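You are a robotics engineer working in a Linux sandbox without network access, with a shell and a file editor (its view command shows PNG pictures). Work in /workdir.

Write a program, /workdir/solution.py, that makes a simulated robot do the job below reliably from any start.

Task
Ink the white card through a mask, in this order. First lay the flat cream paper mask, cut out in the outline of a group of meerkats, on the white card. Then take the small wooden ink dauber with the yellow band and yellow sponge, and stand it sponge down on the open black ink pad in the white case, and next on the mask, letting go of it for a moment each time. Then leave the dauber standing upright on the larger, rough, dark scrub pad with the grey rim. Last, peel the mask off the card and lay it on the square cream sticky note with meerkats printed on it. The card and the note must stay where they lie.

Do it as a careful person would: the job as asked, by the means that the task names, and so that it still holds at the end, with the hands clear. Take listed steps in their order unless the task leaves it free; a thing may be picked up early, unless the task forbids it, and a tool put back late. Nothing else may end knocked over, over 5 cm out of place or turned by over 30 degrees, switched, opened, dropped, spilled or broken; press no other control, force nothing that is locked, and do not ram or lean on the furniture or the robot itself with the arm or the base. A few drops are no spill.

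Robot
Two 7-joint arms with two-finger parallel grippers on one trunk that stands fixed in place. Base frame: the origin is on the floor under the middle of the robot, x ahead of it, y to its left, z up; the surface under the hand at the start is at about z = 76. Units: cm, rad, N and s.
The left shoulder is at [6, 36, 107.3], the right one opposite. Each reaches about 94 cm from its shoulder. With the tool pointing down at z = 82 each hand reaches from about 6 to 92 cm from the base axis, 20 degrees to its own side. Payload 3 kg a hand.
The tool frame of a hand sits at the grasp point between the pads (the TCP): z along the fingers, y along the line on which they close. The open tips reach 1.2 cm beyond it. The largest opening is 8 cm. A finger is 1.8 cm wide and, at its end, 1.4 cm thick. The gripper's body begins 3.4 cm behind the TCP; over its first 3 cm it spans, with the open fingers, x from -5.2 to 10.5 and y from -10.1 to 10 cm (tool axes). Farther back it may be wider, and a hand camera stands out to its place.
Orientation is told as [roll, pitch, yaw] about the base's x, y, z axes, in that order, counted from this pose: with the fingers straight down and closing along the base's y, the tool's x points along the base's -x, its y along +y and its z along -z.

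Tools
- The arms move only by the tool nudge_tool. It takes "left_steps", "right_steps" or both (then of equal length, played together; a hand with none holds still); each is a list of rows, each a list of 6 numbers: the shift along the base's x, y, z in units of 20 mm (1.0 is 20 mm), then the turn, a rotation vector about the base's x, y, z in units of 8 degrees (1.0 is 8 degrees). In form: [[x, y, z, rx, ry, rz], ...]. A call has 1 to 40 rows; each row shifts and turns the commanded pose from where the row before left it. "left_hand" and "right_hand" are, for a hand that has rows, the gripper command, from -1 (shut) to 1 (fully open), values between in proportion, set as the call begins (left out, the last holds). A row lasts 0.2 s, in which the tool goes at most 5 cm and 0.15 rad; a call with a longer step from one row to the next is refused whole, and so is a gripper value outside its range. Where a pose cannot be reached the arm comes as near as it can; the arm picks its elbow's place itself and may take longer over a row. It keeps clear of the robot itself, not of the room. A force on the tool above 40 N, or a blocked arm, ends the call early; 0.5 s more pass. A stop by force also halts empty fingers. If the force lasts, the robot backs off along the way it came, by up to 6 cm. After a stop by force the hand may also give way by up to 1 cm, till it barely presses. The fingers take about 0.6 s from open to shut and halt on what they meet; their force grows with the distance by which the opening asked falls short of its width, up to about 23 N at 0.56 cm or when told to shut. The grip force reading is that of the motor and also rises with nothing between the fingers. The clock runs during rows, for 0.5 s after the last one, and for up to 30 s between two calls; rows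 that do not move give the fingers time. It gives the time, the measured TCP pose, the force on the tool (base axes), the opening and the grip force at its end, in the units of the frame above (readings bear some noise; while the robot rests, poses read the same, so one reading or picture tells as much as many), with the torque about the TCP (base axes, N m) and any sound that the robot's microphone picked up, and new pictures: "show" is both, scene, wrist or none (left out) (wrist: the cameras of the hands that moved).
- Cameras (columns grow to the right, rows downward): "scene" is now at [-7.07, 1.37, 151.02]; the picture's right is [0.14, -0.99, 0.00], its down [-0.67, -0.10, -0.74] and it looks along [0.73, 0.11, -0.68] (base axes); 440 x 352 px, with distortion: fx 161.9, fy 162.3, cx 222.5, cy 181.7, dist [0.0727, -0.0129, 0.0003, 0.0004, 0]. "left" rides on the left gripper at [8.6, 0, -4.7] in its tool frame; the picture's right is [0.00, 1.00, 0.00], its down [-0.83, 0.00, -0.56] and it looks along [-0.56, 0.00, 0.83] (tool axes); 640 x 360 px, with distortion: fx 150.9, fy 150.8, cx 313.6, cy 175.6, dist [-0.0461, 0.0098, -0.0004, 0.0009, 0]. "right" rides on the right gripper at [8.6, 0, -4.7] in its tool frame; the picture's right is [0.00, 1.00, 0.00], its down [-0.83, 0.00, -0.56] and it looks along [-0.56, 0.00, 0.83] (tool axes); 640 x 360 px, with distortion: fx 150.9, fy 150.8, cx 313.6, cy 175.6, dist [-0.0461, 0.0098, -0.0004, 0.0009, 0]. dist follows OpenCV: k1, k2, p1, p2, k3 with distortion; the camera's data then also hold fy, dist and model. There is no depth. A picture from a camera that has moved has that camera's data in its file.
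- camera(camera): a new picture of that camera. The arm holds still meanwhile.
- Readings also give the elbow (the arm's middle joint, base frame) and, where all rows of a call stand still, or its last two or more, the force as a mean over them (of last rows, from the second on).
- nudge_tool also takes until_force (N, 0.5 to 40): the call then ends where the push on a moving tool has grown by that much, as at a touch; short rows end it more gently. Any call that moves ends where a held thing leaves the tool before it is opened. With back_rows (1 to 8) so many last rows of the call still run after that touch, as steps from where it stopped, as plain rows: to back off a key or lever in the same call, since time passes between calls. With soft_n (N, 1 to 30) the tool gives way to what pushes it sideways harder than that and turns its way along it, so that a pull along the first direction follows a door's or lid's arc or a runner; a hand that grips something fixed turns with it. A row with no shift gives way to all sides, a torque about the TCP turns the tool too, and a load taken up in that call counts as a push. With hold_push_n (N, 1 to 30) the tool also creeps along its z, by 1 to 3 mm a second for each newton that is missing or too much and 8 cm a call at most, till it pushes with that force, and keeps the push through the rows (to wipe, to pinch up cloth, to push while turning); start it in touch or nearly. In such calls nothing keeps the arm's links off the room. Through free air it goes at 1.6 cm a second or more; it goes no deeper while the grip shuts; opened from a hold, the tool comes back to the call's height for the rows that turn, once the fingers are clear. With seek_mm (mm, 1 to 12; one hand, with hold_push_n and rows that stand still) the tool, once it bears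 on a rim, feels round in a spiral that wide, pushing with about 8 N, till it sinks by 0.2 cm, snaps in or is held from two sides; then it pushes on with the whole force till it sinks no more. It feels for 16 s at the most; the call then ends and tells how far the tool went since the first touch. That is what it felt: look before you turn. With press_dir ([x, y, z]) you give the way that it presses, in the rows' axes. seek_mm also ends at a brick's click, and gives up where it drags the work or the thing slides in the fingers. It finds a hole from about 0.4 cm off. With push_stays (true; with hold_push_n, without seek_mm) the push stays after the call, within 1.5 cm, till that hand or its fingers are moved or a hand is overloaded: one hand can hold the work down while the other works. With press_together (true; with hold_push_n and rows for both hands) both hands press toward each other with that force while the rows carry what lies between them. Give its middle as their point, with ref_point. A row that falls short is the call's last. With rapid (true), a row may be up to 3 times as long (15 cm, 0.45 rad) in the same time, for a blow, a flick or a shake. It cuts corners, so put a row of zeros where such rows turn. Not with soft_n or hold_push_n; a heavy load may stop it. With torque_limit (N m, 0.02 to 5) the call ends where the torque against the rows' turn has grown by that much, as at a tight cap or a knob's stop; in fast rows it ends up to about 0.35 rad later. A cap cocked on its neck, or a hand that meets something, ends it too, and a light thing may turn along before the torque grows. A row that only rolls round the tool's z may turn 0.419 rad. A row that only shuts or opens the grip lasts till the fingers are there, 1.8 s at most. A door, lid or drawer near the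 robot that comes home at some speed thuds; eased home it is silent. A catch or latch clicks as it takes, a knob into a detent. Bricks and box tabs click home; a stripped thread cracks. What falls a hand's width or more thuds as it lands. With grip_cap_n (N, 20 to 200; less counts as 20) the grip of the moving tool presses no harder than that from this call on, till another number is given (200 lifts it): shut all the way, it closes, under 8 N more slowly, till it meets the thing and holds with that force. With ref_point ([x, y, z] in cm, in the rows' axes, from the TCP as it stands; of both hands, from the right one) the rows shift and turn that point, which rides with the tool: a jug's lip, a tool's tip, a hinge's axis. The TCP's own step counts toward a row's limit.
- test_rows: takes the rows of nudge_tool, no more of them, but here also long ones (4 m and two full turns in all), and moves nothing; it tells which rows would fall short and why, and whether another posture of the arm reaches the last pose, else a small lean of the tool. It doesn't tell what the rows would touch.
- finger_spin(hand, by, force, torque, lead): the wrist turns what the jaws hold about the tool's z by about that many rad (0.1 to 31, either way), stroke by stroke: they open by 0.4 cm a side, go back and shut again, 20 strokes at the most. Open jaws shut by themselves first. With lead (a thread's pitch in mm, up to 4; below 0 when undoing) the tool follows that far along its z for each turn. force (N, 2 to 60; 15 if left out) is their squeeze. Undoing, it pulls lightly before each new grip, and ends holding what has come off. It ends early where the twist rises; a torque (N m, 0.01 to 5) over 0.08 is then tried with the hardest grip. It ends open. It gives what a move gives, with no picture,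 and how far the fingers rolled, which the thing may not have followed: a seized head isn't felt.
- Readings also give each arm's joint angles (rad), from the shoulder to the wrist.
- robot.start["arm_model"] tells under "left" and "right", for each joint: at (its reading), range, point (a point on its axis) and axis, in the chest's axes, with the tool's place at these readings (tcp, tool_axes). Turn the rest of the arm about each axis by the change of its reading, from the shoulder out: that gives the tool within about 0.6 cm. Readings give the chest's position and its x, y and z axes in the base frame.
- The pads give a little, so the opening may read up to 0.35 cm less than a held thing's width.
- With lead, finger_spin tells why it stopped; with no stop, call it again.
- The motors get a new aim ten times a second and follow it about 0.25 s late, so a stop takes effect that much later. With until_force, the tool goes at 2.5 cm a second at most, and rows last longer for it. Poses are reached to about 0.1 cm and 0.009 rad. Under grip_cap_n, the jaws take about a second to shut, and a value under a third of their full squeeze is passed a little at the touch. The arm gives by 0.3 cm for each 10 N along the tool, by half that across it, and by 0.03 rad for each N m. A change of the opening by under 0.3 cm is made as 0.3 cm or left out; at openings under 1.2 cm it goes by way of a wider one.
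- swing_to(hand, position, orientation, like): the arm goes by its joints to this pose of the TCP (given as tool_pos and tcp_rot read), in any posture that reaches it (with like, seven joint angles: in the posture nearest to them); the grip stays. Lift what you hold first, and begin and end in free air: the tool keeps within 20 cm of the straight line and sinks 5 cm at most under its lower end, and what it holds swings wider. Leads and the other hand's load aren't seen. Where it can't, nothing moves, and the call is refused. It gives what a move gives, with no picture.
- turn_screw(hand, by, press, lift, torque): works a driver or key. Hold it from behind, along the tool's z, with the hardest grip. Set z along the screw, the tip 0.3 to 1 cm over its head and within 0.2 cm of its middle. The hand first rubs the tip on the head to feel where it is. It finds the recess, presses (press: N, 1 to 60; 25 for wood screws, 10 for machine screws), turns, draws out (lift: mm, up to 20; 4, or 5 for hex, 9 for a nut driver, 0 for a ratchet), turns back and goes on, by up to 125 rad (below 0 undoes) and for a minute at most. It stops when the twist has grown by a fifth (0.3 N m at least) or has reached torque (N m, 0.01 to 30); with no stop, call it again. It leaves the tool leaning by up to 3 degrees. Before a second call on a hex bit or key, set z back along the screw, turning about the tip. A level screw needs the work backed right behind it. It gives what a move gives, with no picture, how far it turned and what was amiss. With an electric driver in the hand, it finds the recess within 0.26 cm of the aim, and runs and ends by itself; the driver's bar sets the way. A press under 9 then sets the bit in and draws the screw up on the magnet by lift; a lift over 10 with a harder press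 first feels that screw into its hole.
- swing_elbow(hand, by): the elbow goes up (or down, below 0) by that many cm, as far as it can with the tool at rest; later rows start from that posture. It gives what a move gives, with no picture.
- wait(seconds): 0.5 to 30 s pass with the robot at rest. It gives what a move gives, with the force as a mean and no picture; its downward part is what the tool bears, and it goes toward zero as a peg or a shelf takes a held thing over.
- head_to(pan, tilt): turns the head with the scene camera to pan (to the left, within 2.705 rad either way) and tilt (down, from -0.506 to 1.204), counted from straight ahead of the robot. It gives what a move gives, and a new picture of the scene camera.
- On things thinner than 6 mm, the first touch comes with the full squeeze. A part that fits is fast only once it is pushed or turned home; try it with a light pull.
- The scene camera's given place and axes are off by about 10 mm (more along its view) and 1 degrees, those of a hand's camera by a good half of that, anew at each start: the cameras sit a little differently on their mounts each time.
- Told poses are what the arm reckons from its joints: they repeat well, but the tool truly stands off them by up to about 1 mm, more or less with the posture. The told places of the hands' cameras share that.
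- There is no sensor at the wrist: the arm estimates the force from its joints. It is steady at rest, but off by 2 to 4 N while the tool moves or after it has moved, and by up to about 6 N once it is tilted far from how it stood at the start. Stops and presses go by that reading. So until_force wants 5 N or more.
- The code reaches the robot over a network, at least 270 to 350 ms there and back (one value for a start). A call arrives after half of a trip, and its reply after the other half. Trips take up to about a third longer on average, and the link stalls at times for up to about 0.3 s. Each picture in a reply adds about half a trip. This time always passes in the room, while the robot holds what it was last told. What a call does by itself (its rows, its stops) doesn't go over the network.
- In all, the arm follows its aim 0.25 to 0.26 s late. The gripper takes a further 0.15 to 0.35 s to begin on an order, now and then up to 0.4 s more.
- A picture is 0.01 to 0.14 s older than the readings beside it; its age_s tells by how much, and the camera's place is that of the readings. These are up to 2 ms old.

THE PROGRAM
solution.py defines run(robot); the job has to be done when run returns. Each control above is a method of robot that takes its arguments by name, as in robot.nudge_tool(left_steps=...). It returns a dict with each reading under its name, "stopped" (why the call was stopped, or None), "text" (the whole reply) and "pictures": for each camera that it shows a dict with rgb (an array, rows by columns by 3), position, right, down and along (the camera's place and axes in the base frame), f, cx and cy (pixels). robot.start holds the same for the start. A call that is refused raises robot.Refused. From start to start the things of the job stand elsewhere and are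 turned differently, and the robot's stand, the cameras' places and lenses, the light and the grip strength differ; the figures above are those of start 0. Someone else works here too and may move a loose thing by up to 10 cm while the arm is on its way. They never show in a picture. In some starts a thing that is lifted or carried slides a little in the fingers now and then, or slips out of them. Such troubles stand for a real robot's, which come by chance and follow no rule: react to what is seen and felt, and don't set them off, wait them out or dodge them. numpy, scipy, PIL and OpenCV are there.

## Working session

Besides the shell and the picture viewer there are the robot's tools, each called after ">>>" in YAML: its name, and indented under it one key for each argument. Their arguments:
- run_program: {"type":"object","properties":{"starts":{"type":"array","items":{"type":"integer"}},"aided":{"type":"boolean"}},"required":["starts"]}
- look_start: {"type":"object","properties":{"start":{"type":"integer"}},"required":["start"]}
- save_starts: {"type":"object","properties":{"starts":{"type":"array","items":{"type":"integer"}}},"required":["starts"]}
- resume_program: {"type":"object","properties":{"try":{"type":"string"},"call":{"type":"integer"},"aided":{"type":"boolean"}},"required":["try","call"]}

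Start 0 reads:
clock: 0.0
left_tool_pos: [59.36, 10.16, 108.76]
left_tcp_rot: [-0.002, 0.0, 0.0]
left_contact_force: [0.0, 0.0, 0.0]
left_moment: [0.0, 0.0, 0.0]
left_gripper_width: 7.99
left_gripper_force: 0.1
left_joint angles: [0.361, 0.124, 0.094, 1.869, -0.012, 1.148, 0.459]
left_elbow: [17.02, 31.0, 137.7]
right_tool_pos: [53.77, -34.5, 100.87]
right_tcp_rot: [0.0, 0.0, -0.002]
right_contact_force: [0.0, 0.0, 0.0]
right_moment: [0.0, 0.0, 0.0]
right_gripper_width: 7.99
right_gripper_force: 0.0
right_joint angles: [0.023, -0.127, 0.009, 2.389, 0.002, 0.88, 0.031]
right_elbow: [10.1, -35.78, 139.7]
chest position: [-0.01, -0.01, 107.28]
chest axes: [[1.0, -0.0002, 0.0], [0.0002, 1.0, 0.0], [0.0, 0.0, 1.0]]
head pan, tilt: [0.145, 0.744]
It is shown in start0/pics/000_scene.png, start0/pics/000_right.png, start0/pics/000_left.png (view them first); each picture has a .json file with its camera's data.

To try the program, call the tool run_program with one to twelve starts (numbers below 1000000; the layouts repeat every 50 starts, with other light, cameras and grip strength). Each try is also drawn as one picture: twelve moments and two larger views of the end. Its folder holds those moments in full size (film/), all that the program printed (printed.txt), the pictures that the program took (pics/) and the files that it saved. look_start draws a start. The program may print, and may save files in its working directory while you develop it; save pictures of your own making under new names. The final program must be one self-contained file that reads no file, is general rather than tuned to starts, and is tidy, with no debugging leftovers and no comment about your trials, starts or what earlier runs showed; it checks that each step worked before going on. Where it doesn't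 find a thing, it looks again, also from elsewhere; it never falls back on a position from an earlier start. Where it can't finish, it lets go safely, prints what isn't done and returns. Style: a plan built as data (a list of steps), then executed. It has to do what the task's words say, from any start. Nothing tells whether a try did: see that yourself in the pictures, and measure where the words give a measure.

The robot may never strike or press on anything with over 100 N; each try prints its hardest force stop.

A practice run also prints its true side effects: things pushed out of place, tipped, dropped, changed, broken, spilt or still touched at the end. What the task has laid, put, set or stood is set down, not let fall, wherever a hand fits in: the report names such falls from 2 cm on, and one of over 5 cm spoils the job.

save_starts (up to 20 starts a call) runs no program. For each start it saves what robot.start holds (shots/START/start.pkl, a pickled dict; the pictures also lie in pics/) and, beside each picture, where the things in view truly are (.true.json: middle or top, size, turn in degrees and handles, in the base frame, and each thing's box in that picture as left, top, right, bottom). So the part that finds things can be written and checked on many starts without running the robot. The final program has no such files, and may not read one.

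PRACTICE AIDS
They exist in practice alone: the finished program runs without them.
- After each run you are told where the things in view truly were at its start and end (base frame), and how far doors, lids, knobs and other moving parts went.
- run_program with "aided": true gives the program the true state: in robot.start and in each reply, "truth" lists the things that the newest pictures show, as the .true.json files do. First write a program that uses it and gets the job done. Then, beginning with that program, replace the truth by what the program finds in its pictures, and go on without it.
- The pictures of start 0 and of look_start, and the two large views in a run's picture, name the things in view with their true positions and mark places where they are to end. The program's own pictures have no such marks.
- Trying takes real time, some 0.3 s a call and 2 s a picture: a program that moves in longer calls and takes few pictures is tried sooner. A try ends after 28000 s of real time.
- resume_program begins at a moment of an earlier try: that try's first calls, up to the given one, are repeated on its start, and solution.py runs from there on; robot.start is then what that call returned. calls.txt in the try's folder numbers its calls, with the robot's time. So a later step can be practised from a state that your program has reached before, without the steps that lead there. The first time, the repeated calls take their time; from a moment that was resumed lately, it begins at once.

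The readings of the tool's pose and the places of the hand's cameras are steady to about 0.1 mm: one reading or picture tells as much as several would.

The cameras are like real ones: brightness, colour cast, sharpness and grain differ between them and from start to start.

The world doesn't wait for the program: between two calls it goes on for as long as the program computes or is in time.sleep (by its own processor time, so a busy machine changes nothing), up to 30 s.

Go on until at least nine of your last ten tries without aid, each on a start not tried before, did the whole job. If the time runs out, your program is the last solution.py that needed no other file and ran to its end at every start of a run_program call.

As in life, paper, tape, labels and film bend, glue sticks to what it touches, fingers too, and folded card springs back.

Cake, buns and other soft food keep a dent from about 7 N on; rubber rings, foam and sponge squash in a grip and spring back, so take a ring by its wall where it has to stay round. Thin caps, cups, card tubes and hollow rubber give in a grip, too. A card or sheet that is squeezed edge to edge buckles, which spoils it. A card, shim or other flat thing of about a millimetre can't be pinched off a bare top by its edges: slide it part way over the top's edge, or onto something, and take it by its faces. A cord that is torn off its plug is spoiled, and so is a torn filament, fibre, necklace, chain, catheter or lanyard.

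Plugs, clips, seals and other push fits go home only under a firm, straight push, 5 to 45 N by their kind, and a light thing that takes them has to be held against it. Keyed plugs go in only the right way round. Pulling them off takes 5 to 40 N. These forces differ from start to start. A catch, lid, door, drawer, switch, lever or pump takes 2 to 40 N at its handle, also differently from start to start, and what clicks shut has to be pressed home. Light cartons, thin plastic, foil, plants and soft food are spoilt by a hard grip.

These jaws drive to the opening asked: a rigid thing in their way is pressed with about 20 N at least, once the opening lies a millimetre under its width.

```bash
cd /workdir; ls -laR . | head -50; cat start0/pics/*.json; nproc; python3 -c "import cv2, numpy, scipy; print(cv2.__version__, numpy.__version__, scipy.__version__)"
```

```text
.:
total 16
drwxr-xr-x  4 agent agent 4096 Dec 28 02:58 .
drwxr-xr-x 22 root  root  4096 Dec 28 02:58 ..
drwxr-xr-x  2 agent agent 4096 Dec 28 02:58 pics
drwxr-xr-x  3 agent agent 4096 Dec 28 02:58 start0

./pics:
total 8
drwxr-xr-x 2 agent agent 4096 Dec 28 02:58 .
drwxr-xr-x 4 agent agent 4096 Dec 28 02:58 ..

./start0:
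total 12
drwxr-xr-x 3 agent agent 4096 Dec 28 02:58 .
drwxr-xr-x 4 agent agent 4096 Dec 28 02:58 ..
drwxr-xr-x 2 agent agent 4096 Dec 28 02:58 pics

./start0/pics:
total 812
drwxr-xr-x 2 agent agent   4096 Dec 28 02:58 .
drwxr-xr-x 3 agent agent   4096 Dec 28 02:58 ..
-rw-r--r-- 1 agent agent    273 Jan  1  1970 000_left.json
-rw-r--r-- 1 agent agent 308807 Jan  1  1970 000_left.png
-rw-r--r-- 1 agent agent    273 Jan  1  1970 000_right.json
-rw-r--r-- 1 agent agent 268757 Jan  1  1970 000_right.png
-rw-r--r-- 1 agent agent    273 Jan  1  1970 000_scene.json
-rw-r--r-- 1 agent agent 228010 Jan  1  1970 000_scene.png
{"position": [50.74, 10.12, 113.51], "right": [0.0009, 1.0, 0.0001], "down": [0.8272, -0.0008, 0.5618], "along": [0.5618, -0.0004, -0.8272], "f": 150.9, "cx": 313.6, "cy": 175.6, "fy": 150.8, "dist": [-0.0461, 0.0098, -0.0004, 0.0009, 0], "model": "radial", "age_s": 0.032}{"position": [45.27, -34.56, 105.54], "right": [0.0022, 1.0, 0.001], "down": [0.8278, -0.0024, 0.5611], "along": [0.5611, -0.0004, -0.8278], "f": 150.9, "cx": 313.6, "cy": 175.6, "fy": 150.8, "dist": [-0.0461, 0.0098, -0.0004, 0.0009, 0], "model": "radial", "age_s": 0.048}{"position": [-7.07, 1.37, 151.02], "right": [0.1446, -0.9895, 0.0], "down": [-0.6701, -0.0979, -0.7358], "along": [0.7281, 0.1064, -0.6772], "f": 161.9, "cx": 222.5, "cy": 181.7, "fy": 162.3, "dist": [0.0727, -0.0129, 0.0003, 0.0004, 0], "model": "radial", "age_s": 0.028}2
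4.12.0 2.3.5 1.16.1
```

View /workdir/start0/pics/000_scene.png

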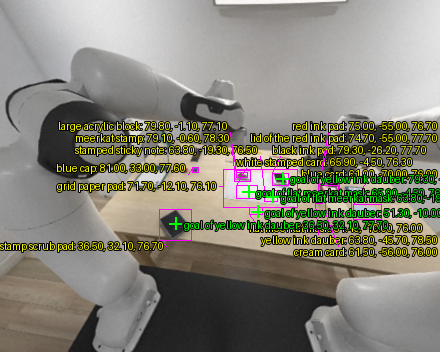

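View /workdir/start0/pics/000_right.png

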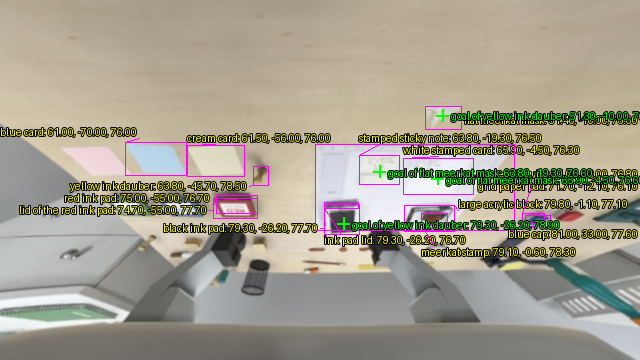

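View /workdir/start0/pics/000_left.png

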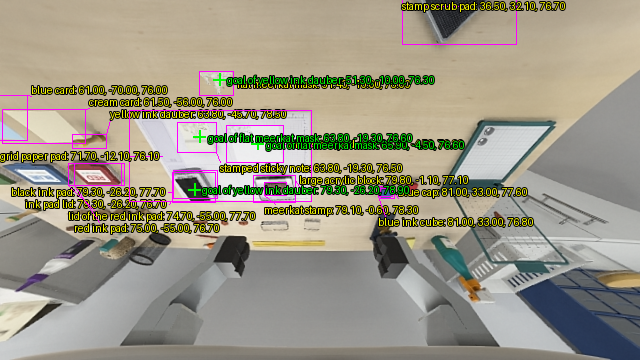

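>>> save_starts:
  starts: [0,1,2,3,4,5,6,7,8,9,10,11,12,13,14,15,16,17,18,19]

```text
shots/0: start.pkl, pics/000_scene.true.json, pics/000_right.true.json, pics/000_left.true.json
shots/1: start.pkl, pics/000_scene.true.json, pics/000_right.true.json, pics/000_left.true.json
shots/2: start.pkl, pics/000_scene.true.json, pics/000_right.true.json, pics/000_left.true.json
shots/3: start.pkl, pics/000_scene.true.json, pics/000_right.true.json, pics/000_left.true.json
shots/4: start.pkl, pics/000_scene.true.json, pics/000_right.true.json, pics/000_left.true.json
shots/5: start.pkl, pics/000_scene.true.json, pics/000_right.true.json, pics/000_left.true.json
shots/6: start.pkl, pics/000_scene.true.json, pics/000_right.true.json, pics/000_left.true.json
shots/7: start.pkl, pics/000_scene.true.json, pics/000_right.true.json, pics/000_left.true.json
shots/8: start.pkl, pics/000_scene.true.json, pics/000_right.true.json, pics/000_left.true.json
shots/9: start.pkl, pics/000_scene.true.json, pics/000_right.true.json, pics/000_left.true.json
shots/10: start.pkl, pics/000_scene.true.json, pics/000_right.true.json, pics/000_left.true.json
shots/11: start.pkl, pics/000_scene.true.json, pics/000_right.true.json, pics/000_left.true.json
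shots/12: start.pkl, pics/000_scene.true.json, pics/000_right.true.json, pics/000_left.true.json
shots/13: start.pkl, pics/000_scene.true.json, pics/000_right.true.json, pics/000_left.true.json
shots/14: start.pkl, pics/000_scene.true.json, pics/000_right.true.json, pics/000_left.true.json
shots/15: start.pkl, pics/000_scene.true.json, pics/000_right.true.json, pics/000_left.true.json
shots/16: start.pkl, pics/000_scene.true.json, pics/000_right.true.json, pics/000_left.true.json
shots/17: start.pkl, pics/000_scene.true.json, pics/000_right.true.json, pics/000_left.true.json
shots/18: start.pkl, pics/000_scene.true.json, pics/000_right.true.json, pics/000_left.true.json
shots/19: start.pkl, pics/000_scene.true.json, pics/000_right.true.json, pics/000_left.true.json
```

```bash
cd /workdir; ls -R shots/0; cat shots/0/pics/000_left.true.json; echo; python3 -c "
import pickle
d=pickle.load(open('shots/0/start.pkl','rb'))
for k,v in d.items():
    if k=='pictures':
        for c,p in v.items(): print(c,{a:(b if a!='rgb' else b.shape) for a,b in p.items()})
    else: print(k,repr(v))
"
```

```text
shots/0:
pics
start.pkl

shots/0/pics:
000_left.json
000_left.png
000_left.true.json
000_right.json
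000_right.png
000_right.true.json
000_scene.json
000_scene.png
000_scene.true.json
{"time_s": 0.0, "things": [{"name": "flat meerkat mask", "centre": [51.4, -10.0, 76.0], "corners": [[53.9, -11.2, 76.0], [51.8, -6.8, 76.0], [50.0, -6.6, 76.0], [50.0, -13.4, 76.0]], "top_z": 76.0, "own_corners": [[50.0, -6.6, 76.0], [50.0, -13.4, 76.0], [53.9, -11.2, 76.0], [54.1, -10.1, 76.0]], "lies_open": 1.0, "box": [199, 71, 233, 95]}, {"name": "white stamped card", "centre": [65.9, -4.5, 76.3], "corners": [[71.0, -10.8, 76.3], [71.0, 1.9, 76.3], [60.8, 1.9, 76.3], [60.8, -10.8, 76.3]], "top_z": 76.3, "own_corners": [[60.8, 1.9, 76.3], [60.8, -10.8, 76.3], [71.0, -10.8, 76.3], [71.0, 1.9, 76.3]], "lies_open": 1.0, "box": [226, 125, 283, 162]}, {"name": "yellow ink dauber", "centre": [63.8, -45.7, 78.5], "size": [2.1, 2.1, 5.0], "yaw": -142.0, "tilt": 0, "foot_top_z": [76.0, 81.0], "box": [72, 134, 106, 148]}, {"name": "black ink pad", "centre": [79.3, -26.2, 77.7], "size": [9.1, 10.4, 1.8], "yaw": -84.0, "tilt": 0, "foot_top_z": [76.8, 78.6], "box": [172, 172, 215, 202]}, {"name": "stamp scrub pad", "centre": [36.5, 32.1, 76.7], "size": [15.0, 10.5, 1.4], "yaw": 49.0, "tilt": 0, "foot_top_z": [76.0, 77.4], "box": [402, -38, 516, 44]}, {"name": "stamped sticky note", "centre": [63.8, -19.3, 76.5], "corners": [[67.6, -23.1, 76.8], [67.5, -15.5, 76.8], [60.0, -15.5, 76.3], [60.0, -23.1, 76.3]], "top_z": 76.8, "own_corners": [[60.0, -15.5, 76.3], [60.0, -23.1, 76.3], [67.6, -23.1, 76.8], [67.5, -15.5, 76.8]], "lies_open": 1.0, "box": [177, 122, 216, 152]}, {"name": "cream card", "centre": [61.5, -56.0, 76.0], "corners": [[65.5, -61.1, 76.0], [64.9, -50.6, 76.0], [57.5, -51.0, 76.0], [58.1, -61.4, 76.0]], "top_z": 76.0, "own_corners": [[57.5, -51.0, 76.0], [58.1, -61.4, 76.0], [65.5, -61.1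, 76.0], [64.9, -50.6, 76.0]], "lies_open": 1.0, "box": [2, 109, 85, 143]}, {"name": "ink pad lid", "centre": [79.3, -26.2, 76.7], "size": [9.1, 10.4, 0.9], "yaw": -84.0, "tilt": 180, "foot_top_z": [76.3, 77.2], "box": [173, 170, 217, 198]}, {"name": "lid of the red ink pad", "centre": [74.7, -55.0, 77.7], "handles": [[71.3, -55.0, 77.7]], "moves": "turns", "axis": [0.0, 1.0, 0.0], "pivot": [78.6, -55.0, 77.0], "now": -0.0, "shut_open": [0.0, 170.0], "box": [68, 163, 121, 185]}, {"name": "meerkat stamp", "centre": [79.1, -0.6, 78.3], "size": [6.7, 4.4, 0.5], "yaw": -87.0, "tilt": 0, "foot_top_z": [78.0, 78.5], "box": [264, 182, 286, 195]}, {"name": "grid paper pad", "centre": [71.7, -12.1, 76.1], "size": [43.2, 27.9, 0.3], "yaw": -90.0, "tilt": 0, "foot_top_z": [76.0, 76.3], "box": [129, 110, 311, 201]}, {"name": "red ink pad", "centre": [75.0, -55.0, 76.7], "size": [9.8, 6.8, 1.5], "yaw": -90.0, "tilt": 0, "foot_top_z": [76.0, 77.5], "box": [74, 163, 124, 185]}, {"name": "large acrylic block", "centre": [79.8, -1.1, 77.1], "size": [11.2, 8.7, 1.7], "yaw": -86.0, "tilt": 0, "foot_top_z": [76.3, 78.0], "box": [253, 175, 295, 202]}, {"name": "blue card", "centre": [61.0, -70.0, 76.0], "corners": [[65.0, -65.0, 76.0], [57.7, -64.5, 76.0], [56.9, -75.0, 76.0], [64.3, -75.5, 76.0]], "top_z": 76.0, "own_corners": [[57.7, -64.5, 76.0], [56.9, -75.0, 76.0], [64.3, -75.5, 76.0], [65.0, -65.0, 76.0]], "lies_open": 1.0, "box": [-112, 95, 27, 140]}, {"name": "blue cap", "centre": [81.0, 33.0, 77.6], "size": [3.4, 3.4, 1.0], "yaw": -90.0, "tilt": 0, "foot_top_z": [77.1, 78.1], "box": [380, 188, 394, 198]}, {"name": "blue ink cube", "centre": [81.0, 33.0, 76.8], "size": [3.4, 3.4, 1.7], "yaw": -90.0, "tilt": 0, "foot_top_z": [76.0, 77.7], "box": [378, 186, 392, 196]}]}
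stopped None
text 'clock: 0.0\nleft_tool_pos: [59.36, 10.16, 108.76]\nleft_tcp_rot: [-0.002, 0.0, 0.0]\nleft_contact_force: [0.0, 0.0, 0.0]\nleft_moment: [0.0, 0.0, 0.0]\nleft_gripper_width: 7.99\nleft_gripper_force: 0.1\nleft_joint angles: [0.361, 0.124, 0.094, 1.869, -0.012, 1.148, 0.459]\nleft_elbow: [17.02, 31.0, 137.7]\nright_tool_pos: [53.77, -34.5, 100.87]\nright_tcp_rot: [0.0, 0.0, -0.002]\nright_contact_force: [0.0, 0.0, 0.0]\nright_moment: [0.0, 0.0, 0.0]\nright_gripper_width: 7.99\nright_gripper_force: 0.0\nright_joint angles: [0.023, -0.127, 0.009, 2.389, 0.002, 0.88, 0.031]\nright_elbow: [10.1, -35.78, 139.7]\nchest position: [-0.01, -0.01, 107.28]\nchest axes: [[1.0, -0.0002, 0.0], [0.0002, 1.0, 0.0], [0.0, 0.0, 1.0]]\nhead pan, tilt: [0.145, 0.744]'
clock 0.0
left_tool_pos [59.36, 10.16, 108.76]
left_tcp_rot [-0.002, 0.0, 0.0]
left_contact_force [0.0, 0.0, 0.0]
left_moment [0.0, 0.0, 0.0]
left_gripper_width 7.99
left_gripper_force 0.1
left_joint angles [0.361, 0.124, 0.094, 1.869, -0.012, 1.148, 0.459]
left_elbow [17.02, 31.0, 137.7]
right_tool_pos [53.77, -34.5, 100.87]
right_tcp_rot [0.0, 0.0, -0.002]
right_contact_force [0.0, 0.0, 0.0]
right_moment [0.0, 0.0, 0.0]
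right_gripper_width 7.99
right_gripper_force 0.0
right_joint angles [0.023, -0.127, 0.009, 2.389, 0.002, 0.88, 0.031]
right_elbow [10.1, -35.78, 139.7]
chest position [-0.01, -0.01, 107.28]
chest axes [[1.0, -0.0002, 0.0], [0.0002, 1.0, 0.0], [0.0, 0.0, 1.0]]
head pan, tilt [0.145, 0.744]
scene {'position': array([ -7.07,   1.37, 151.02]), 'right': array([ 0.1446, -0.9895,  0.    ]), 'down': array([-0.6701, -0.0979, -0.7358]), 'along': array([ 0.7281,  0.1064, -0.6772]), 'f': 161.9, 'cx': 222.5, 'cy': 181.7, 'fy': 162.3, 'dist': array([ 0.0727, -0.0129,  0.0003,  0.0004,  0.    ]), 'model': 'radial', 'age_s': 0.028, 'rgb': (352, 440, 3)}
right {'position': array([ 45.27, -34.56, 105.54]), 'right': array([0.0022, 1.    , 0.001 ]), 'down': array([ 0.8278, -0.0024,  0.5611]), 'along': array([ 5.611e-01, -4.000e-04, -8.278e-01]), 'f': 150.9, 'cx': 313.6, 'cy': 175.6, 'fy': 150.8, 'dist': array([-0.0461,  0.0098, -0.0004,  0.0009,  0.    ]), 'model': 'radial', 'age_s': 0.048, 'rgb': (360, 640, 3)}
left {'position': array([ 50.74,  10.12, 113.51]), 'right': array([9.e-04, 1.e+00, 1.e-04]), 'down': array([ 8.272e-01, -8.000e-04,  5.618e-01]), 'along': array([ 5.618e-01, -4.000e-04, -8.272e-01]), 'f': 150.9, 'cx': 313.6, 'cy': 175.6, 'fy': 150.8, 'dist': array([-0.0461,  0.0098, -0.0004,  0.0009,  0.    ]), 'model': 'radial', 'age_s': 0.032, 'rgb': (360, 640, 3)}
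arm_model {'left': {'at': [0.36059, 0.12322, 0.09407, 1.86977, -0.01169, 1.1486, 0.45832], 'range': [[-2.86234, 2.86234], [-1.72788, 1.72788], [-2.86234, 2.86234], [0.10472, 3.03687], [-2.86234, 2.86234], [-0.57596, 3.12414], [-3.64774, 2.07694]], 'point': [[6.0, 36.0, 0.0], [6.0, 36.0, 0.0], [9.63, 34.63, 31.36], [16.99, 31.03, 30.35], [51.47, 14.1, 22.17], [51.47, 14.1, 22.17], [59.36, 10.2, 11.47]], 'axis': [[0.0, 0.0, -1.0], [0.3527, 0.9357, 0.0], [-0.115, 0.0433, -0.9924], [0.4384, 0.8987, -0.0115], [-0.818, 0.4043, 0.4092], [0.4427, 0.8967, -0.0009], [-0.0001, 0.0011, 1.0]], 'slides': [False, False, False, False, False, False, False], 'tcp': [59.36, 10.18, 1.47], 'tool_axes': [[-1.0, 0.0003, -0.0001], [0.0003, 1.0, -0.0011], [0.0001, -0.0011, -1.0]]}, 'right': {'at': [0.02269, -0.12776, 0.00873, 2.3897, 0.0014, 0.88017, 0.03176], 'range': [[-2.86234, 2.86234], [-1.72788, 1.72788], [-2.86234, 2.86234], [0.10472, 3.03687], [-2.86234, 2.86234], [-0.57596, 3.12414], [-3.64774, 2.07694]], 'point': [[6.0, -36.0, 0.0], [6.0, -36.0, 0.0], [1.98, -36.09, 31.34], [10.16, -35.83, 32.39], [44.99, -34.76, 14.27], [44.99, -34.76, 14.27], [53.78, -34.49, 3.57]], 'axis': [[0.0, 0.0, 1.0], [-0.0227, 0.9997, 0.0], [-0.1273, -0.0029, 0.9919], [-0.0313, 0.9995, -0.0011], [0.7701, 0.0234, -0.6374], [-0.0305, 0.9995, -0.0001], [-0.0005, -0.0001, -1.0]], 'slides': [False, False, False, False, False, False, False], 'tcp': [53.77, -34.5, -6.43], 'tool_axes': [[-1.0, 0.0013, 0.0005], [0.0013, 1.0, -0.0001], [-0.0005, -0.0001, -1.0]]}}
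```

>>> save_starts:
  starts: [20,21,22,23,24,25,26,27,28,29,30,31,32,33,34,35,36,37,38,39]

```text
shots/20: start.pkl, pics/000_scene.true.json, pics/000_right.true.json, pics/000_left.true.json
shots/21: start.pkl, pics/000_scene.true.json, pics/000_right.true.json, pics/000_left.true.json
shots/22: start.pkl, pics/000_scene.true.json, pics/000_right.true.json, pics/000_left.true.json
shots/23: start.pkl, pics/000_scene.true.json, pics/000_right.true.json, pics/000_left.true.json
shots/24: start.pkl, pics/000_scene.true.json, pics/000_right.true.json, pics/000_left.true.json
shots/25: start.pkl, pics/000_scene.true.json, pics/000_right.true.json, pics/000_left.true.json
shots/26: start.pkl, pics/000_scene.true.json, pics/000_right.true.json, pics/000_left.true.json
shots/27: start.pkl, pics/000_scene.true.json, pics/000_right.true.json, pics/000_left.true.json
shots/28: start.pkl, pics/000_scene.true.json, pics/000_right.true.json, pics/000_left.true.json
shots/29: start.pkl, pics/000_scene.true.json, pics/000_right.true.json, pics/000_left.true.json
shots/30: start.pkl, pics/000_scene.true.json, pics/000_right.true.json, pics/000_left.true.json
shots/31: start.pkl, pics/000_scene.true.json, pics/000_right.true.json, pics/000_left.true.json
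shots/32: start.pkl, pics/000_scene.true.json, pics/000_right.true.json, pics/000_left.true.json
shots/33: start.pkl, pics/000_scene.true.json, pics/000_right.true.json, pics/000_left.true.json
shots/34: start.pkl, pics/000_scene.true.json, pics/000_right.true.json, pics/000_left.true.json
shots/35: start.pkl, pics/000_scene.true.json, pics/000_right.true.json, pics/000_left.true.json
shots/36: start.pkl, pics/000_scene.true.json, pics/000_right.true.json, pics/000_left.true.json
shots/37: start.pkl, pics/000_scene.true.json, pics/000_right.true.json, pics/000_left.true.json
shots/38: start.pkl, pics/000_scene.true.json, pics/000_right.true.json, pics/000_left.true.json
shots/39: start.pkl, pics/000_scene.true.json, pics/000_right.true.json, pics/000_left.true.json
```

```bash
cd /workdir; cat > tl.py <<'E'
import json,glob,pickle,numpy as np
def things(s):
    T={}
    for c in ['scene','right','left']:
        for t in json.load(open(f'shots/{s}/pics/000_{c}.true.json'))['things']:
            T.setdefault(t['name'],t)
    return T
E
python3 -c "
from tl import *
names={}
for s in range(40):
    T=things(s)
    for n in T: names[n]=names.get(n,0)+1
    d=pickle.load(open(f'shots/{s}/start.pkl','rb'))
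    print(s,'L',d['left_tool_pos'],'R',d['right_tool_pos'],d['head pan, tilt'], d['chest position'])
    for n in ['flat meerkat mask','white stamped card','stamped sticky note','yellow ink dauber','black ink pad','stamp scrub pad','grid paper pad']:
        t=T.get(n)
        if t: print('   ',n,t['centre'],t.get('yaw',''),t.get('size',''),t.get('own_corners',''),t.get('top_z',''))
        else: print('   ',n,'MISSING')
print(names)
" > layouts.txt; head -100 layouts.txt; tail -1 layouts.txt; grep -c MISSING layouts.txt
python3 -c "
import cv2,numpy as np
for c in ['left','right','scene']:
    im=cv2.imread(f'shots/0/pics/000_{c}.png'); cv2.imwrite(f'pics/s0_{c}.png',cv2.resize(im,None,fx=2.5,fy=2.5,interpolation=cv2.INTER_CUBIC))
"
```

```text
0 L [59.36, 10.16, 108.76] R [53.77, -34.5, 100.87] [0.145, 0.744] [-0.01, -0.01, 107.28]
    flat meerkat mask [51.4, -10.0, 76.0]   [[50.0, -6.6, 76.0], [50.0, -13.4, 76.0], [53.9, -11.2, 76.0], [54.1, -10.1, 76.0]] 76.0
    white stamped card [65.9, -4.5, 76.3]   [[60.8, 1.9, 76.3], [60.8, -10.8, 76.3], [71.0, -10.8, 76.3], [71.0, 1.9, 76.3]] 76.3
    stamped sticky note [63.8, -19.3, 76.5]   [[60.0, -15.5, 76.3], [60.0, -23.1, 76.3], [67.6, -23.1, 76.8], [67.5, -15.5, 76.8]] 76.8
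    yellow ink dauber [63.8, -45.7, 78.5] -142.0 [2.1, 2.1, 5.0]  
    black ink pad [79.3, -26.2, 77.7] -84.0 [9.1, 10.4, 1.8]  
    stamp scrub pad [36.5, 32.1, 76.7] 49.0 [15.0, 10.5, 1.4]  
    grid paper pad [71.7, -12.1, 76.1] -90.0 [43.2, 27.9, 0.3]  
1 L [55.41, 28.88, 98.89] R [50.2, -16.21, 106.52] [0.147, 0.763] [0.01, 0.0, 107.32]
    flat meerkat mask [46.4, 5.0, 76.0]   [[45.0, 8.4, 76.0], [45.0, 1.6, 76.0], [48.9, 3.8, 76.0], [49.1, 4.9, 76.0]] 76.0
    white stamped card [60.9, 10.6, 76.3]   [[55.8, 16.9, 76.3], [55.8, 4.2, 76.3], [66.0, 4.2, 76.3], [66.0, 16.9, 76.3]] 76.3
    stamped sticky note [58.8, -4.3, 76.5]   [[55.0, -0.5, 76.3], [55.0, -8.1, 76.3], [62.6, -8.0, 76.8], [62.5, -0.4, 76.8]] 76.8
    yellow ink dauber [41.3, -25.2, 78.5] 128.0 [2.1, 2.1, 5.0]  
    black ink pad [74.3, -11.2, 77.7] -84.0 [9.1, 10.4, 1.8]  
    stamp scrub pad [50.7, 33.7, 76.7] 175.0 [15.0, 10.5, 1.4]  
    grid paper pad [66.7, 2.9, 76.1] -90.0 [43.2, 27.9, 0.3]  
2 L [64.83, 21.78, 103.53] R [56.3, -33.33, 104.57] [0.166, 0.984] [-0.01, 0.01, 107.31]
    flat meerkat mask [56.4, -5.0, 76.0]   [[55.0, -1.6, 76.0], [55.0, -8.4, 76.0], [58.9, -6.2, 76.0], [59.1, -5.1, 76.0]] 76.0
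    white stamped card [70.9, 0.6, 76.3]   [[65.8, 6.9, 76.3], [65.8, -5.8, 76.3], [76.0, -5.8, 76.3], [76.0, 6.9, 76.3]] 76.3
    stamped sticky note [68.8, -14.3, 76.5]   [[65.0, -10.5, 76.3], [65.0, -18.1, 76.3], [72.6, -18.0, 76.8], [72.5, -10.4, 76.8]] 76.8
    yellow ink dauber [59.1, -16.9, 78.5] -63.0 [2.1, 2.1, 5.0]  
    black ink pad [84.3, -21.2, 77.7] -84.0 [9.1, 10.4, 1.8]  
    stamp scrub pad [44.5, 29.2, 76.7] 24.0 [15.0, 10.5, 1.4]  
    grid paper pad MISSING
3 L [56.16, 20.26, 108.61] R [50.38, -20.01, 102.44] [0.056, 1.044] [0.01, -0.01, 107.3]
    flat meerkat mask [41.4, 0.0, 76.0]   [[40.0, 3.4, 76.0], [40.0, -3.4, 76.0], [43.9, -1.2, 76.0], [44.1, -0.1, 76.0]] 76.0
    white stamped card [55.9, 5.6, 76.3]   [[50.8, 11.9, 76.3], [50.8, -0.8, 76.3], [61.0, -0.8, 76.3], [61.0, 11.9, 76.3]] 76.3
    stamped sticky note [53.8, -9.3, 76.5]   [[50.0, -5.5, 76.3], [50.0, -13.1, 76.3], [57.6, -13.0, 76.8], [57.5, -5.4, 76.8]] 76.8
    yellow ink dauber [34.3, -23.3, 78.5] 70.0 [2.1, 2.1, 5.0]  
    black ink pad [69.3, -16.2, 77.7] -84.0 [9.1, 10.4, 1.8]  
    stamp scrub pad [30.8, 41.6, 76.7] -180.0 [15.0, 10.5, 1.4]  
    grid paper pad [61.7, -2.1, 76.1] -90.0 [43.2, 27.9, 0.3]  
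4 L [53.95, 18.02, 99.72] R [48.05, -34.14, 101.66] [0.157, 0.915] [-0.0, 0.01, 107.28]
    flat meerkat mask [41.4, -5.0, 76.0]   [[40.0, -1.6, 76.0], [40.0, -8.4, 76.0], [43.9, -6.2, 76.0], [44.1, -5.1, 76.0]] 76.0
    white stamped card [55.9, 0.6, 76.3]   [[50.8, 6.9, 76.3], [50.8, -5.8, 76.3], [61.0, -5.8, 76.3], [61.0, 6.9, 76.3]] 76.3
    stamped sticky note [53.8, -14.3, 76.5]   [[50.0, -10.5, 76.3], [50.0, -18.1, 76.3], [57.6, -18.0, 76.8], [57.5, -10.4, 76.8]] 76.8
    yellow ink dauber [39.5, -25.3, 78.5] 15.0 [2.1, 2.1, 5.0]  
    black ink pad [69.3, -21.2, 77.7] -84.0 [9.1, 10.4, 1.8]  
    stamp scrub pad [28.7, 15.5, 76.7] 157.0 [15.0, 10.5, 1.4]  
    grid paper pad [61.7, -7.1, 76.1] -90.0 [43.2, 27.9, 0.3]  
5 L [61.0, 24.33, 101.64] R [55.57, -25.74, 108.34] [-0.059, 0.689] [0.0, -0.0, 107.29]
    flat meerkat mask [46.4, -5.0, 76.0]   [[45.0, -1.6, 76.0], [45.0, -8.4, 76.0], [48.9, -6.2, 76.0], [49.1, -5.1, 76.0]] 76.0
    white stamped card [60.9, 0.6, 76.3]   [[55.8, 6.9, 76.3], [55.8, -5.8, 76.3], [66.0, -5.8, 76.3], [66.0, 6.9, 76.3]] 76.3
    stamped sticky note [58.8, -14.3, 76.5]   [[55.0, -10.5, 76.3], [55.0, -18.1, 76.3], [62.6, -18.0, 76.8], [62.5, -10.4, 76.8]] 76.8
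    yellow ink dauber [50.5, -23.4, 78.5] 106.0 [2.1, 2.1, 5.0]  
    black ink pad [74.3, -21.2, 77.7] -84.0 [9.1, 10.4, 1.8]  
    stamp scrub pad [59.7, 24.1, 76.7] -19.0 [15.0, 10.5, 1.4]  
    grid paper pad [66.7, -7.1, 76.1] -90.0 [43.2, 27.9, 0.3]  
6 L [49.3, 27.48, 101.42] R [63.87, -25.74, 99.01] [0.162, 0.97] [-0.01, 0.01, 107.3]
    flat meerkat mask [41.4, 0.0, 76.0]   [[40.0, 3.4, 76.0], [40.0, -3.4, 76.0], [43.9, -1.2, 76.0], [44.1, -0.1, 76.0]] 76.0
    white stamped card [55.9, 5.6, 76.3]   [[50.8, 11.9, 76.3], [50.8, -0.8, 76.3], [61.0, -0.8, 76.3], [61.0, 11.9, 76.3]] 76.3
    stamped sticky note [53.8, -9.3, 76.5]   [[50.0, -5.5, 76.3], [50.0, -13.1, 76.3], [57.6, -13.0, 76.8], [57.5, -5.4, 76.8]] 76.8
    yellow ink dauber [33.5, 6.6, 78.5] -94.0 [2.1, 2.1, 5.0]  
    black ink pad [69.3, -16.2, 77.7] -84.0 [9.1, 10.4, 1.8]  
    stamp scrub pad [43.1, 42.2, 76.7] -157.0 [15.0, 10.5, 1.4]  
    grid paper pad [61.7, -2.1, 76.1] -90.0 [43.2, 27.9, 0.3]  
7 L [60.46, 23.05, 107.06] R [59.07, -37.38, 98.8] [0.11, 1.023] [-0.01, 0.01, 107.29]
    flat meerkat mask [41.4, 0.0, 76.0]   [[40.0, 3.4, 76.0], [40.0, -3.4, 76.0], [43.9, -1.2, 76.0], [44.1, -0.1, 76.0]] 76.0
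    white stamped card [55.9, 5.6, 76.3]   [[50.8, 11.9, 76.3], [50.8, -0.8, 76.3], [61.0, -0.8, 76.3], [61.0, 11.9, 76.3]] 76.3
    stamped sticky note [53.8, -9.3, 76.5]   [[50.0, -5.5, 76.3], [50.0, -13.1, 76.3], [57.6, -13.0, 76.8], [57.5, -5.4, 76.8]] 76.8
    yellow ink dauber [37.2, -37.1, 78.5] -95.0 [2.1, 2.1, 5.0]  
    black ink pad [69.3, -16.2, 77.7] -84.0 [9.1, 10.4, 1.8]  
    stamp scrub pad [33.8, 34.6, 76.7] -136.0 [15.0, 10.5, 1.4]  
    grid paper pad MISSING
8 L [54.05, 22.44, 99.37] R [53.36, -16.25, 109.26] [0.091, 0.929] [-0.0, 0.03, 107.32]
    flat meerkat mask [41.4, 0.0, 76.0]   [[40.0, 3.4, 76.0], [40.0, -3.4, 76.0], [43.9, -1.2, 76.0], [44.1, -0.1, 76.0]] 76.0
    white stamped card [55.9, 5.5, 76.3]   [[50.8, 11.9, 76.3], [50.8, -0.8, 76.3], [61.0, -0.8, 76.3], [61.0, 11.9, 76.3]] 76.3
    stamped sticky note [53.8, -9.3, 76.5]   [[50.0, -5.5, 76.3], [50.0, -13.1, 76.3], [57.6, -13.1, 76.8], [57.5, -5.5, 76.8]] 76.8
    yellow ink dauber [31.1, -10.2, 78.5] -77.0 [2.1, 2.1, 5.0]  
    black ink pad [69.3, -16.2, 77.7] -84.0 [9.1, 10.4, 1.8]  
    stamp scrub pad [39.8, 38.3, 76.7] 17.0 [15.0, 10.5, 1.4]  
    grid paper pad [61.7, -2.1, 76.1] -90.0 [43.2, 27.9, 0.3]  
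9 L [56.89, 28.14, 103.39] R [53.27, -18.27, 99.26] [0.281, 0.948] [-0.0, -0.01, 107.3]
    flat meerkat mask [41.4, 0.0, 76.0]   [[40.0, 3.4, 76.0], [40.0, -3.4, 76.0], [43.9, -1.2, 76.0], [44.1, -0.1, 76.0]] 76.0
    white stamped card [55.9, 5.5, 76.3]   [[50.8, 11.9, 76.3], [50.8, -0.8, 76.3], [61.0, -0.8, 76.3], [61.0, 11.9, 76.3]] 76.3
    stamped sticky note [53.8, -9.3, 76.5]   [[50.0, -5.5, 76.3], [50.0, -13.1, 76.3], [57.6, -13.1, 76.8], [57.5, -5.5, 76.8]] 76.8
    yellow ink dauber [34.4, -9.3, 78.5] 40.0 [2.1, 2.1, 5.0]  
    black ink pad [69.3, -16.2, 77.7] -84.0 [9.1, 10.4, 1.8]  
    stamp scrub pad [54.2, 28.6, 76.7] -114.0 [15.0, 10.5, 1.4]  
    grid paper pad [61.7, -2.1, 76.1] -90.0 [43.2, 27.9, 0.3]  
10 L [54.8, 15.18, 99.71] R [50.18, -39.54, 99.23] [-0.216, 0.948] [0.0, 0.01, 107.29]
    flat meerkat mask [51.4, -10.0, 76.0]   [[50.0, -6.6, 76.0], [50.0, -13.4, 76.0], [53.9, -11.2, 76.0], [54.1, -10.1, 76.0]] 76.0
    white stamped card [65.9, -4.4, 76.3]   [[60.8, 1.9, 76.3], [60.8, -10.8, 76.3], [71.0, -10.8, 76.3], [71.0, 1.9, 76.3]] 76.3
    stamped sticky note [63.8, -19.3, 76.5]   [[60.0, -15.5, 76.3], [60.0, -23.1, 76.3], [67.6, -23.0, 76.8], [67.5, -15.4, 76.8]] 76.8
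    yellow ink dauber [47.1, -26.9, 78.5] -38.0 [2.1, 2.1, 5.0]  
    black ink pad [79.3, -26.2, 77.7] -84.0 [9.1, 10.4, 1.8]  
    stamp scrub pad [36.3, 21.6, 76.7] 180.0 [15.0, 10.5, 1.4]  
    grid paper pad [71.7, -12.1, 76.1] -90.0 [43.2, 27.9, 0.3]  
11 L [52.49, 26.85, 101.86] R [49.97, -18.85, 102.35] [0.246, 1.073] [-0.02, -0.01, 107.3]
    flat meerkat mask [41.4, 0.0, 76.0]   [[40.0, 3.4, 76.0], [40.0, -3.4, 76.0], [43.9, -1.2, 76.0], [44.1, -0.1, 76.0]] 76.0
    white stamped card [55.9, 5.6, 76.3]   [[50.8, 11.9, 76.3], [50.8, -0.8, 76.3], [61.0, -0.8, 76.3], [61.0, 11.9, 76.3]] 76.3
    stamped sticky note [53.8, -9.3, 76.5]   [[50.0, -5.5, 76.3], [50.0, -13.1, 76.3], [57.6, -13.0, 76.8], [57.5, -5.4, 76.8]] 76.8
    yellow ink dauber [22.6, -2.8, 78.5] -122.0 [2.1, 2.1, 5.0]  
    black ink pad [69.3, -16.2, 77.7] -84.0 [9.1, 10.4, 1.8]  
    stamp scrub pad [35.2, 13.8, 76.7] 92.0 [15.0, 10.5, 1.4]  
    grid paper pad [61.7, -2.1, 76.1] -90.0 [43.2, 27.9, 0.3]  
12 L [52.59, 18.33, 101.24] R [50.62, -24.34, 101.64] [0.037, 1.025] [-0.01, -0.0, 107.3]
    flat meerkat mask [46.4, 0.0, 76.0]   [[45.0, 3.4, 76.0], [45.0, -3.4, 76.0], [48.9, -1.2, 76.0], [49.1, -0.1, 76.0]] 76.0
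    white stamped card [60.9, 5.6, 76.3]   [[55.8, 11.9, 76.3], [55.8, -0.8, 76.3], [66.0, -0.8, 76.3], [66.0, 11.9, 76.3]] 76.3
    stamped sticky note [58.8, -9.3, 76.5]   [[55.0, -5.5, 76.3], [55.0, -13.1, 76.3], [62.6, -13.0, 76.8], [62.5, -5.4, 76.8]] 76.8
{'flat meerkat mask': 40, 'white stamped card': 40, 'yellow ink dauber': 40, 'black ink pad': 40, 'stamp scrub pad': 40, 'stamped sticky note': 40, 'cream card': 36, 'ink pad lid': 40, 'lid of the red ink pad': 34, 'meerkat stamp': 40, 'grid paper pad': 38, 'red ink pad': 31, 'large acrylic block': 38, 'blue card': 8, 'blue cap': 32, 'blue ink cube': 30, 'red cap': 16, 'red ink cube': 10, 'small acrylic block': 13, 'wooden sun stamp': 10, 'birthday cling stamp': 4, 'star cling stamp': 3, 'lid of the blue ink pad': 6, 'blue ink pad': 4, 'wooden tree stamp': 2, 'long acrylic block': 4, 'lever of the embossing press': 1}
2
```

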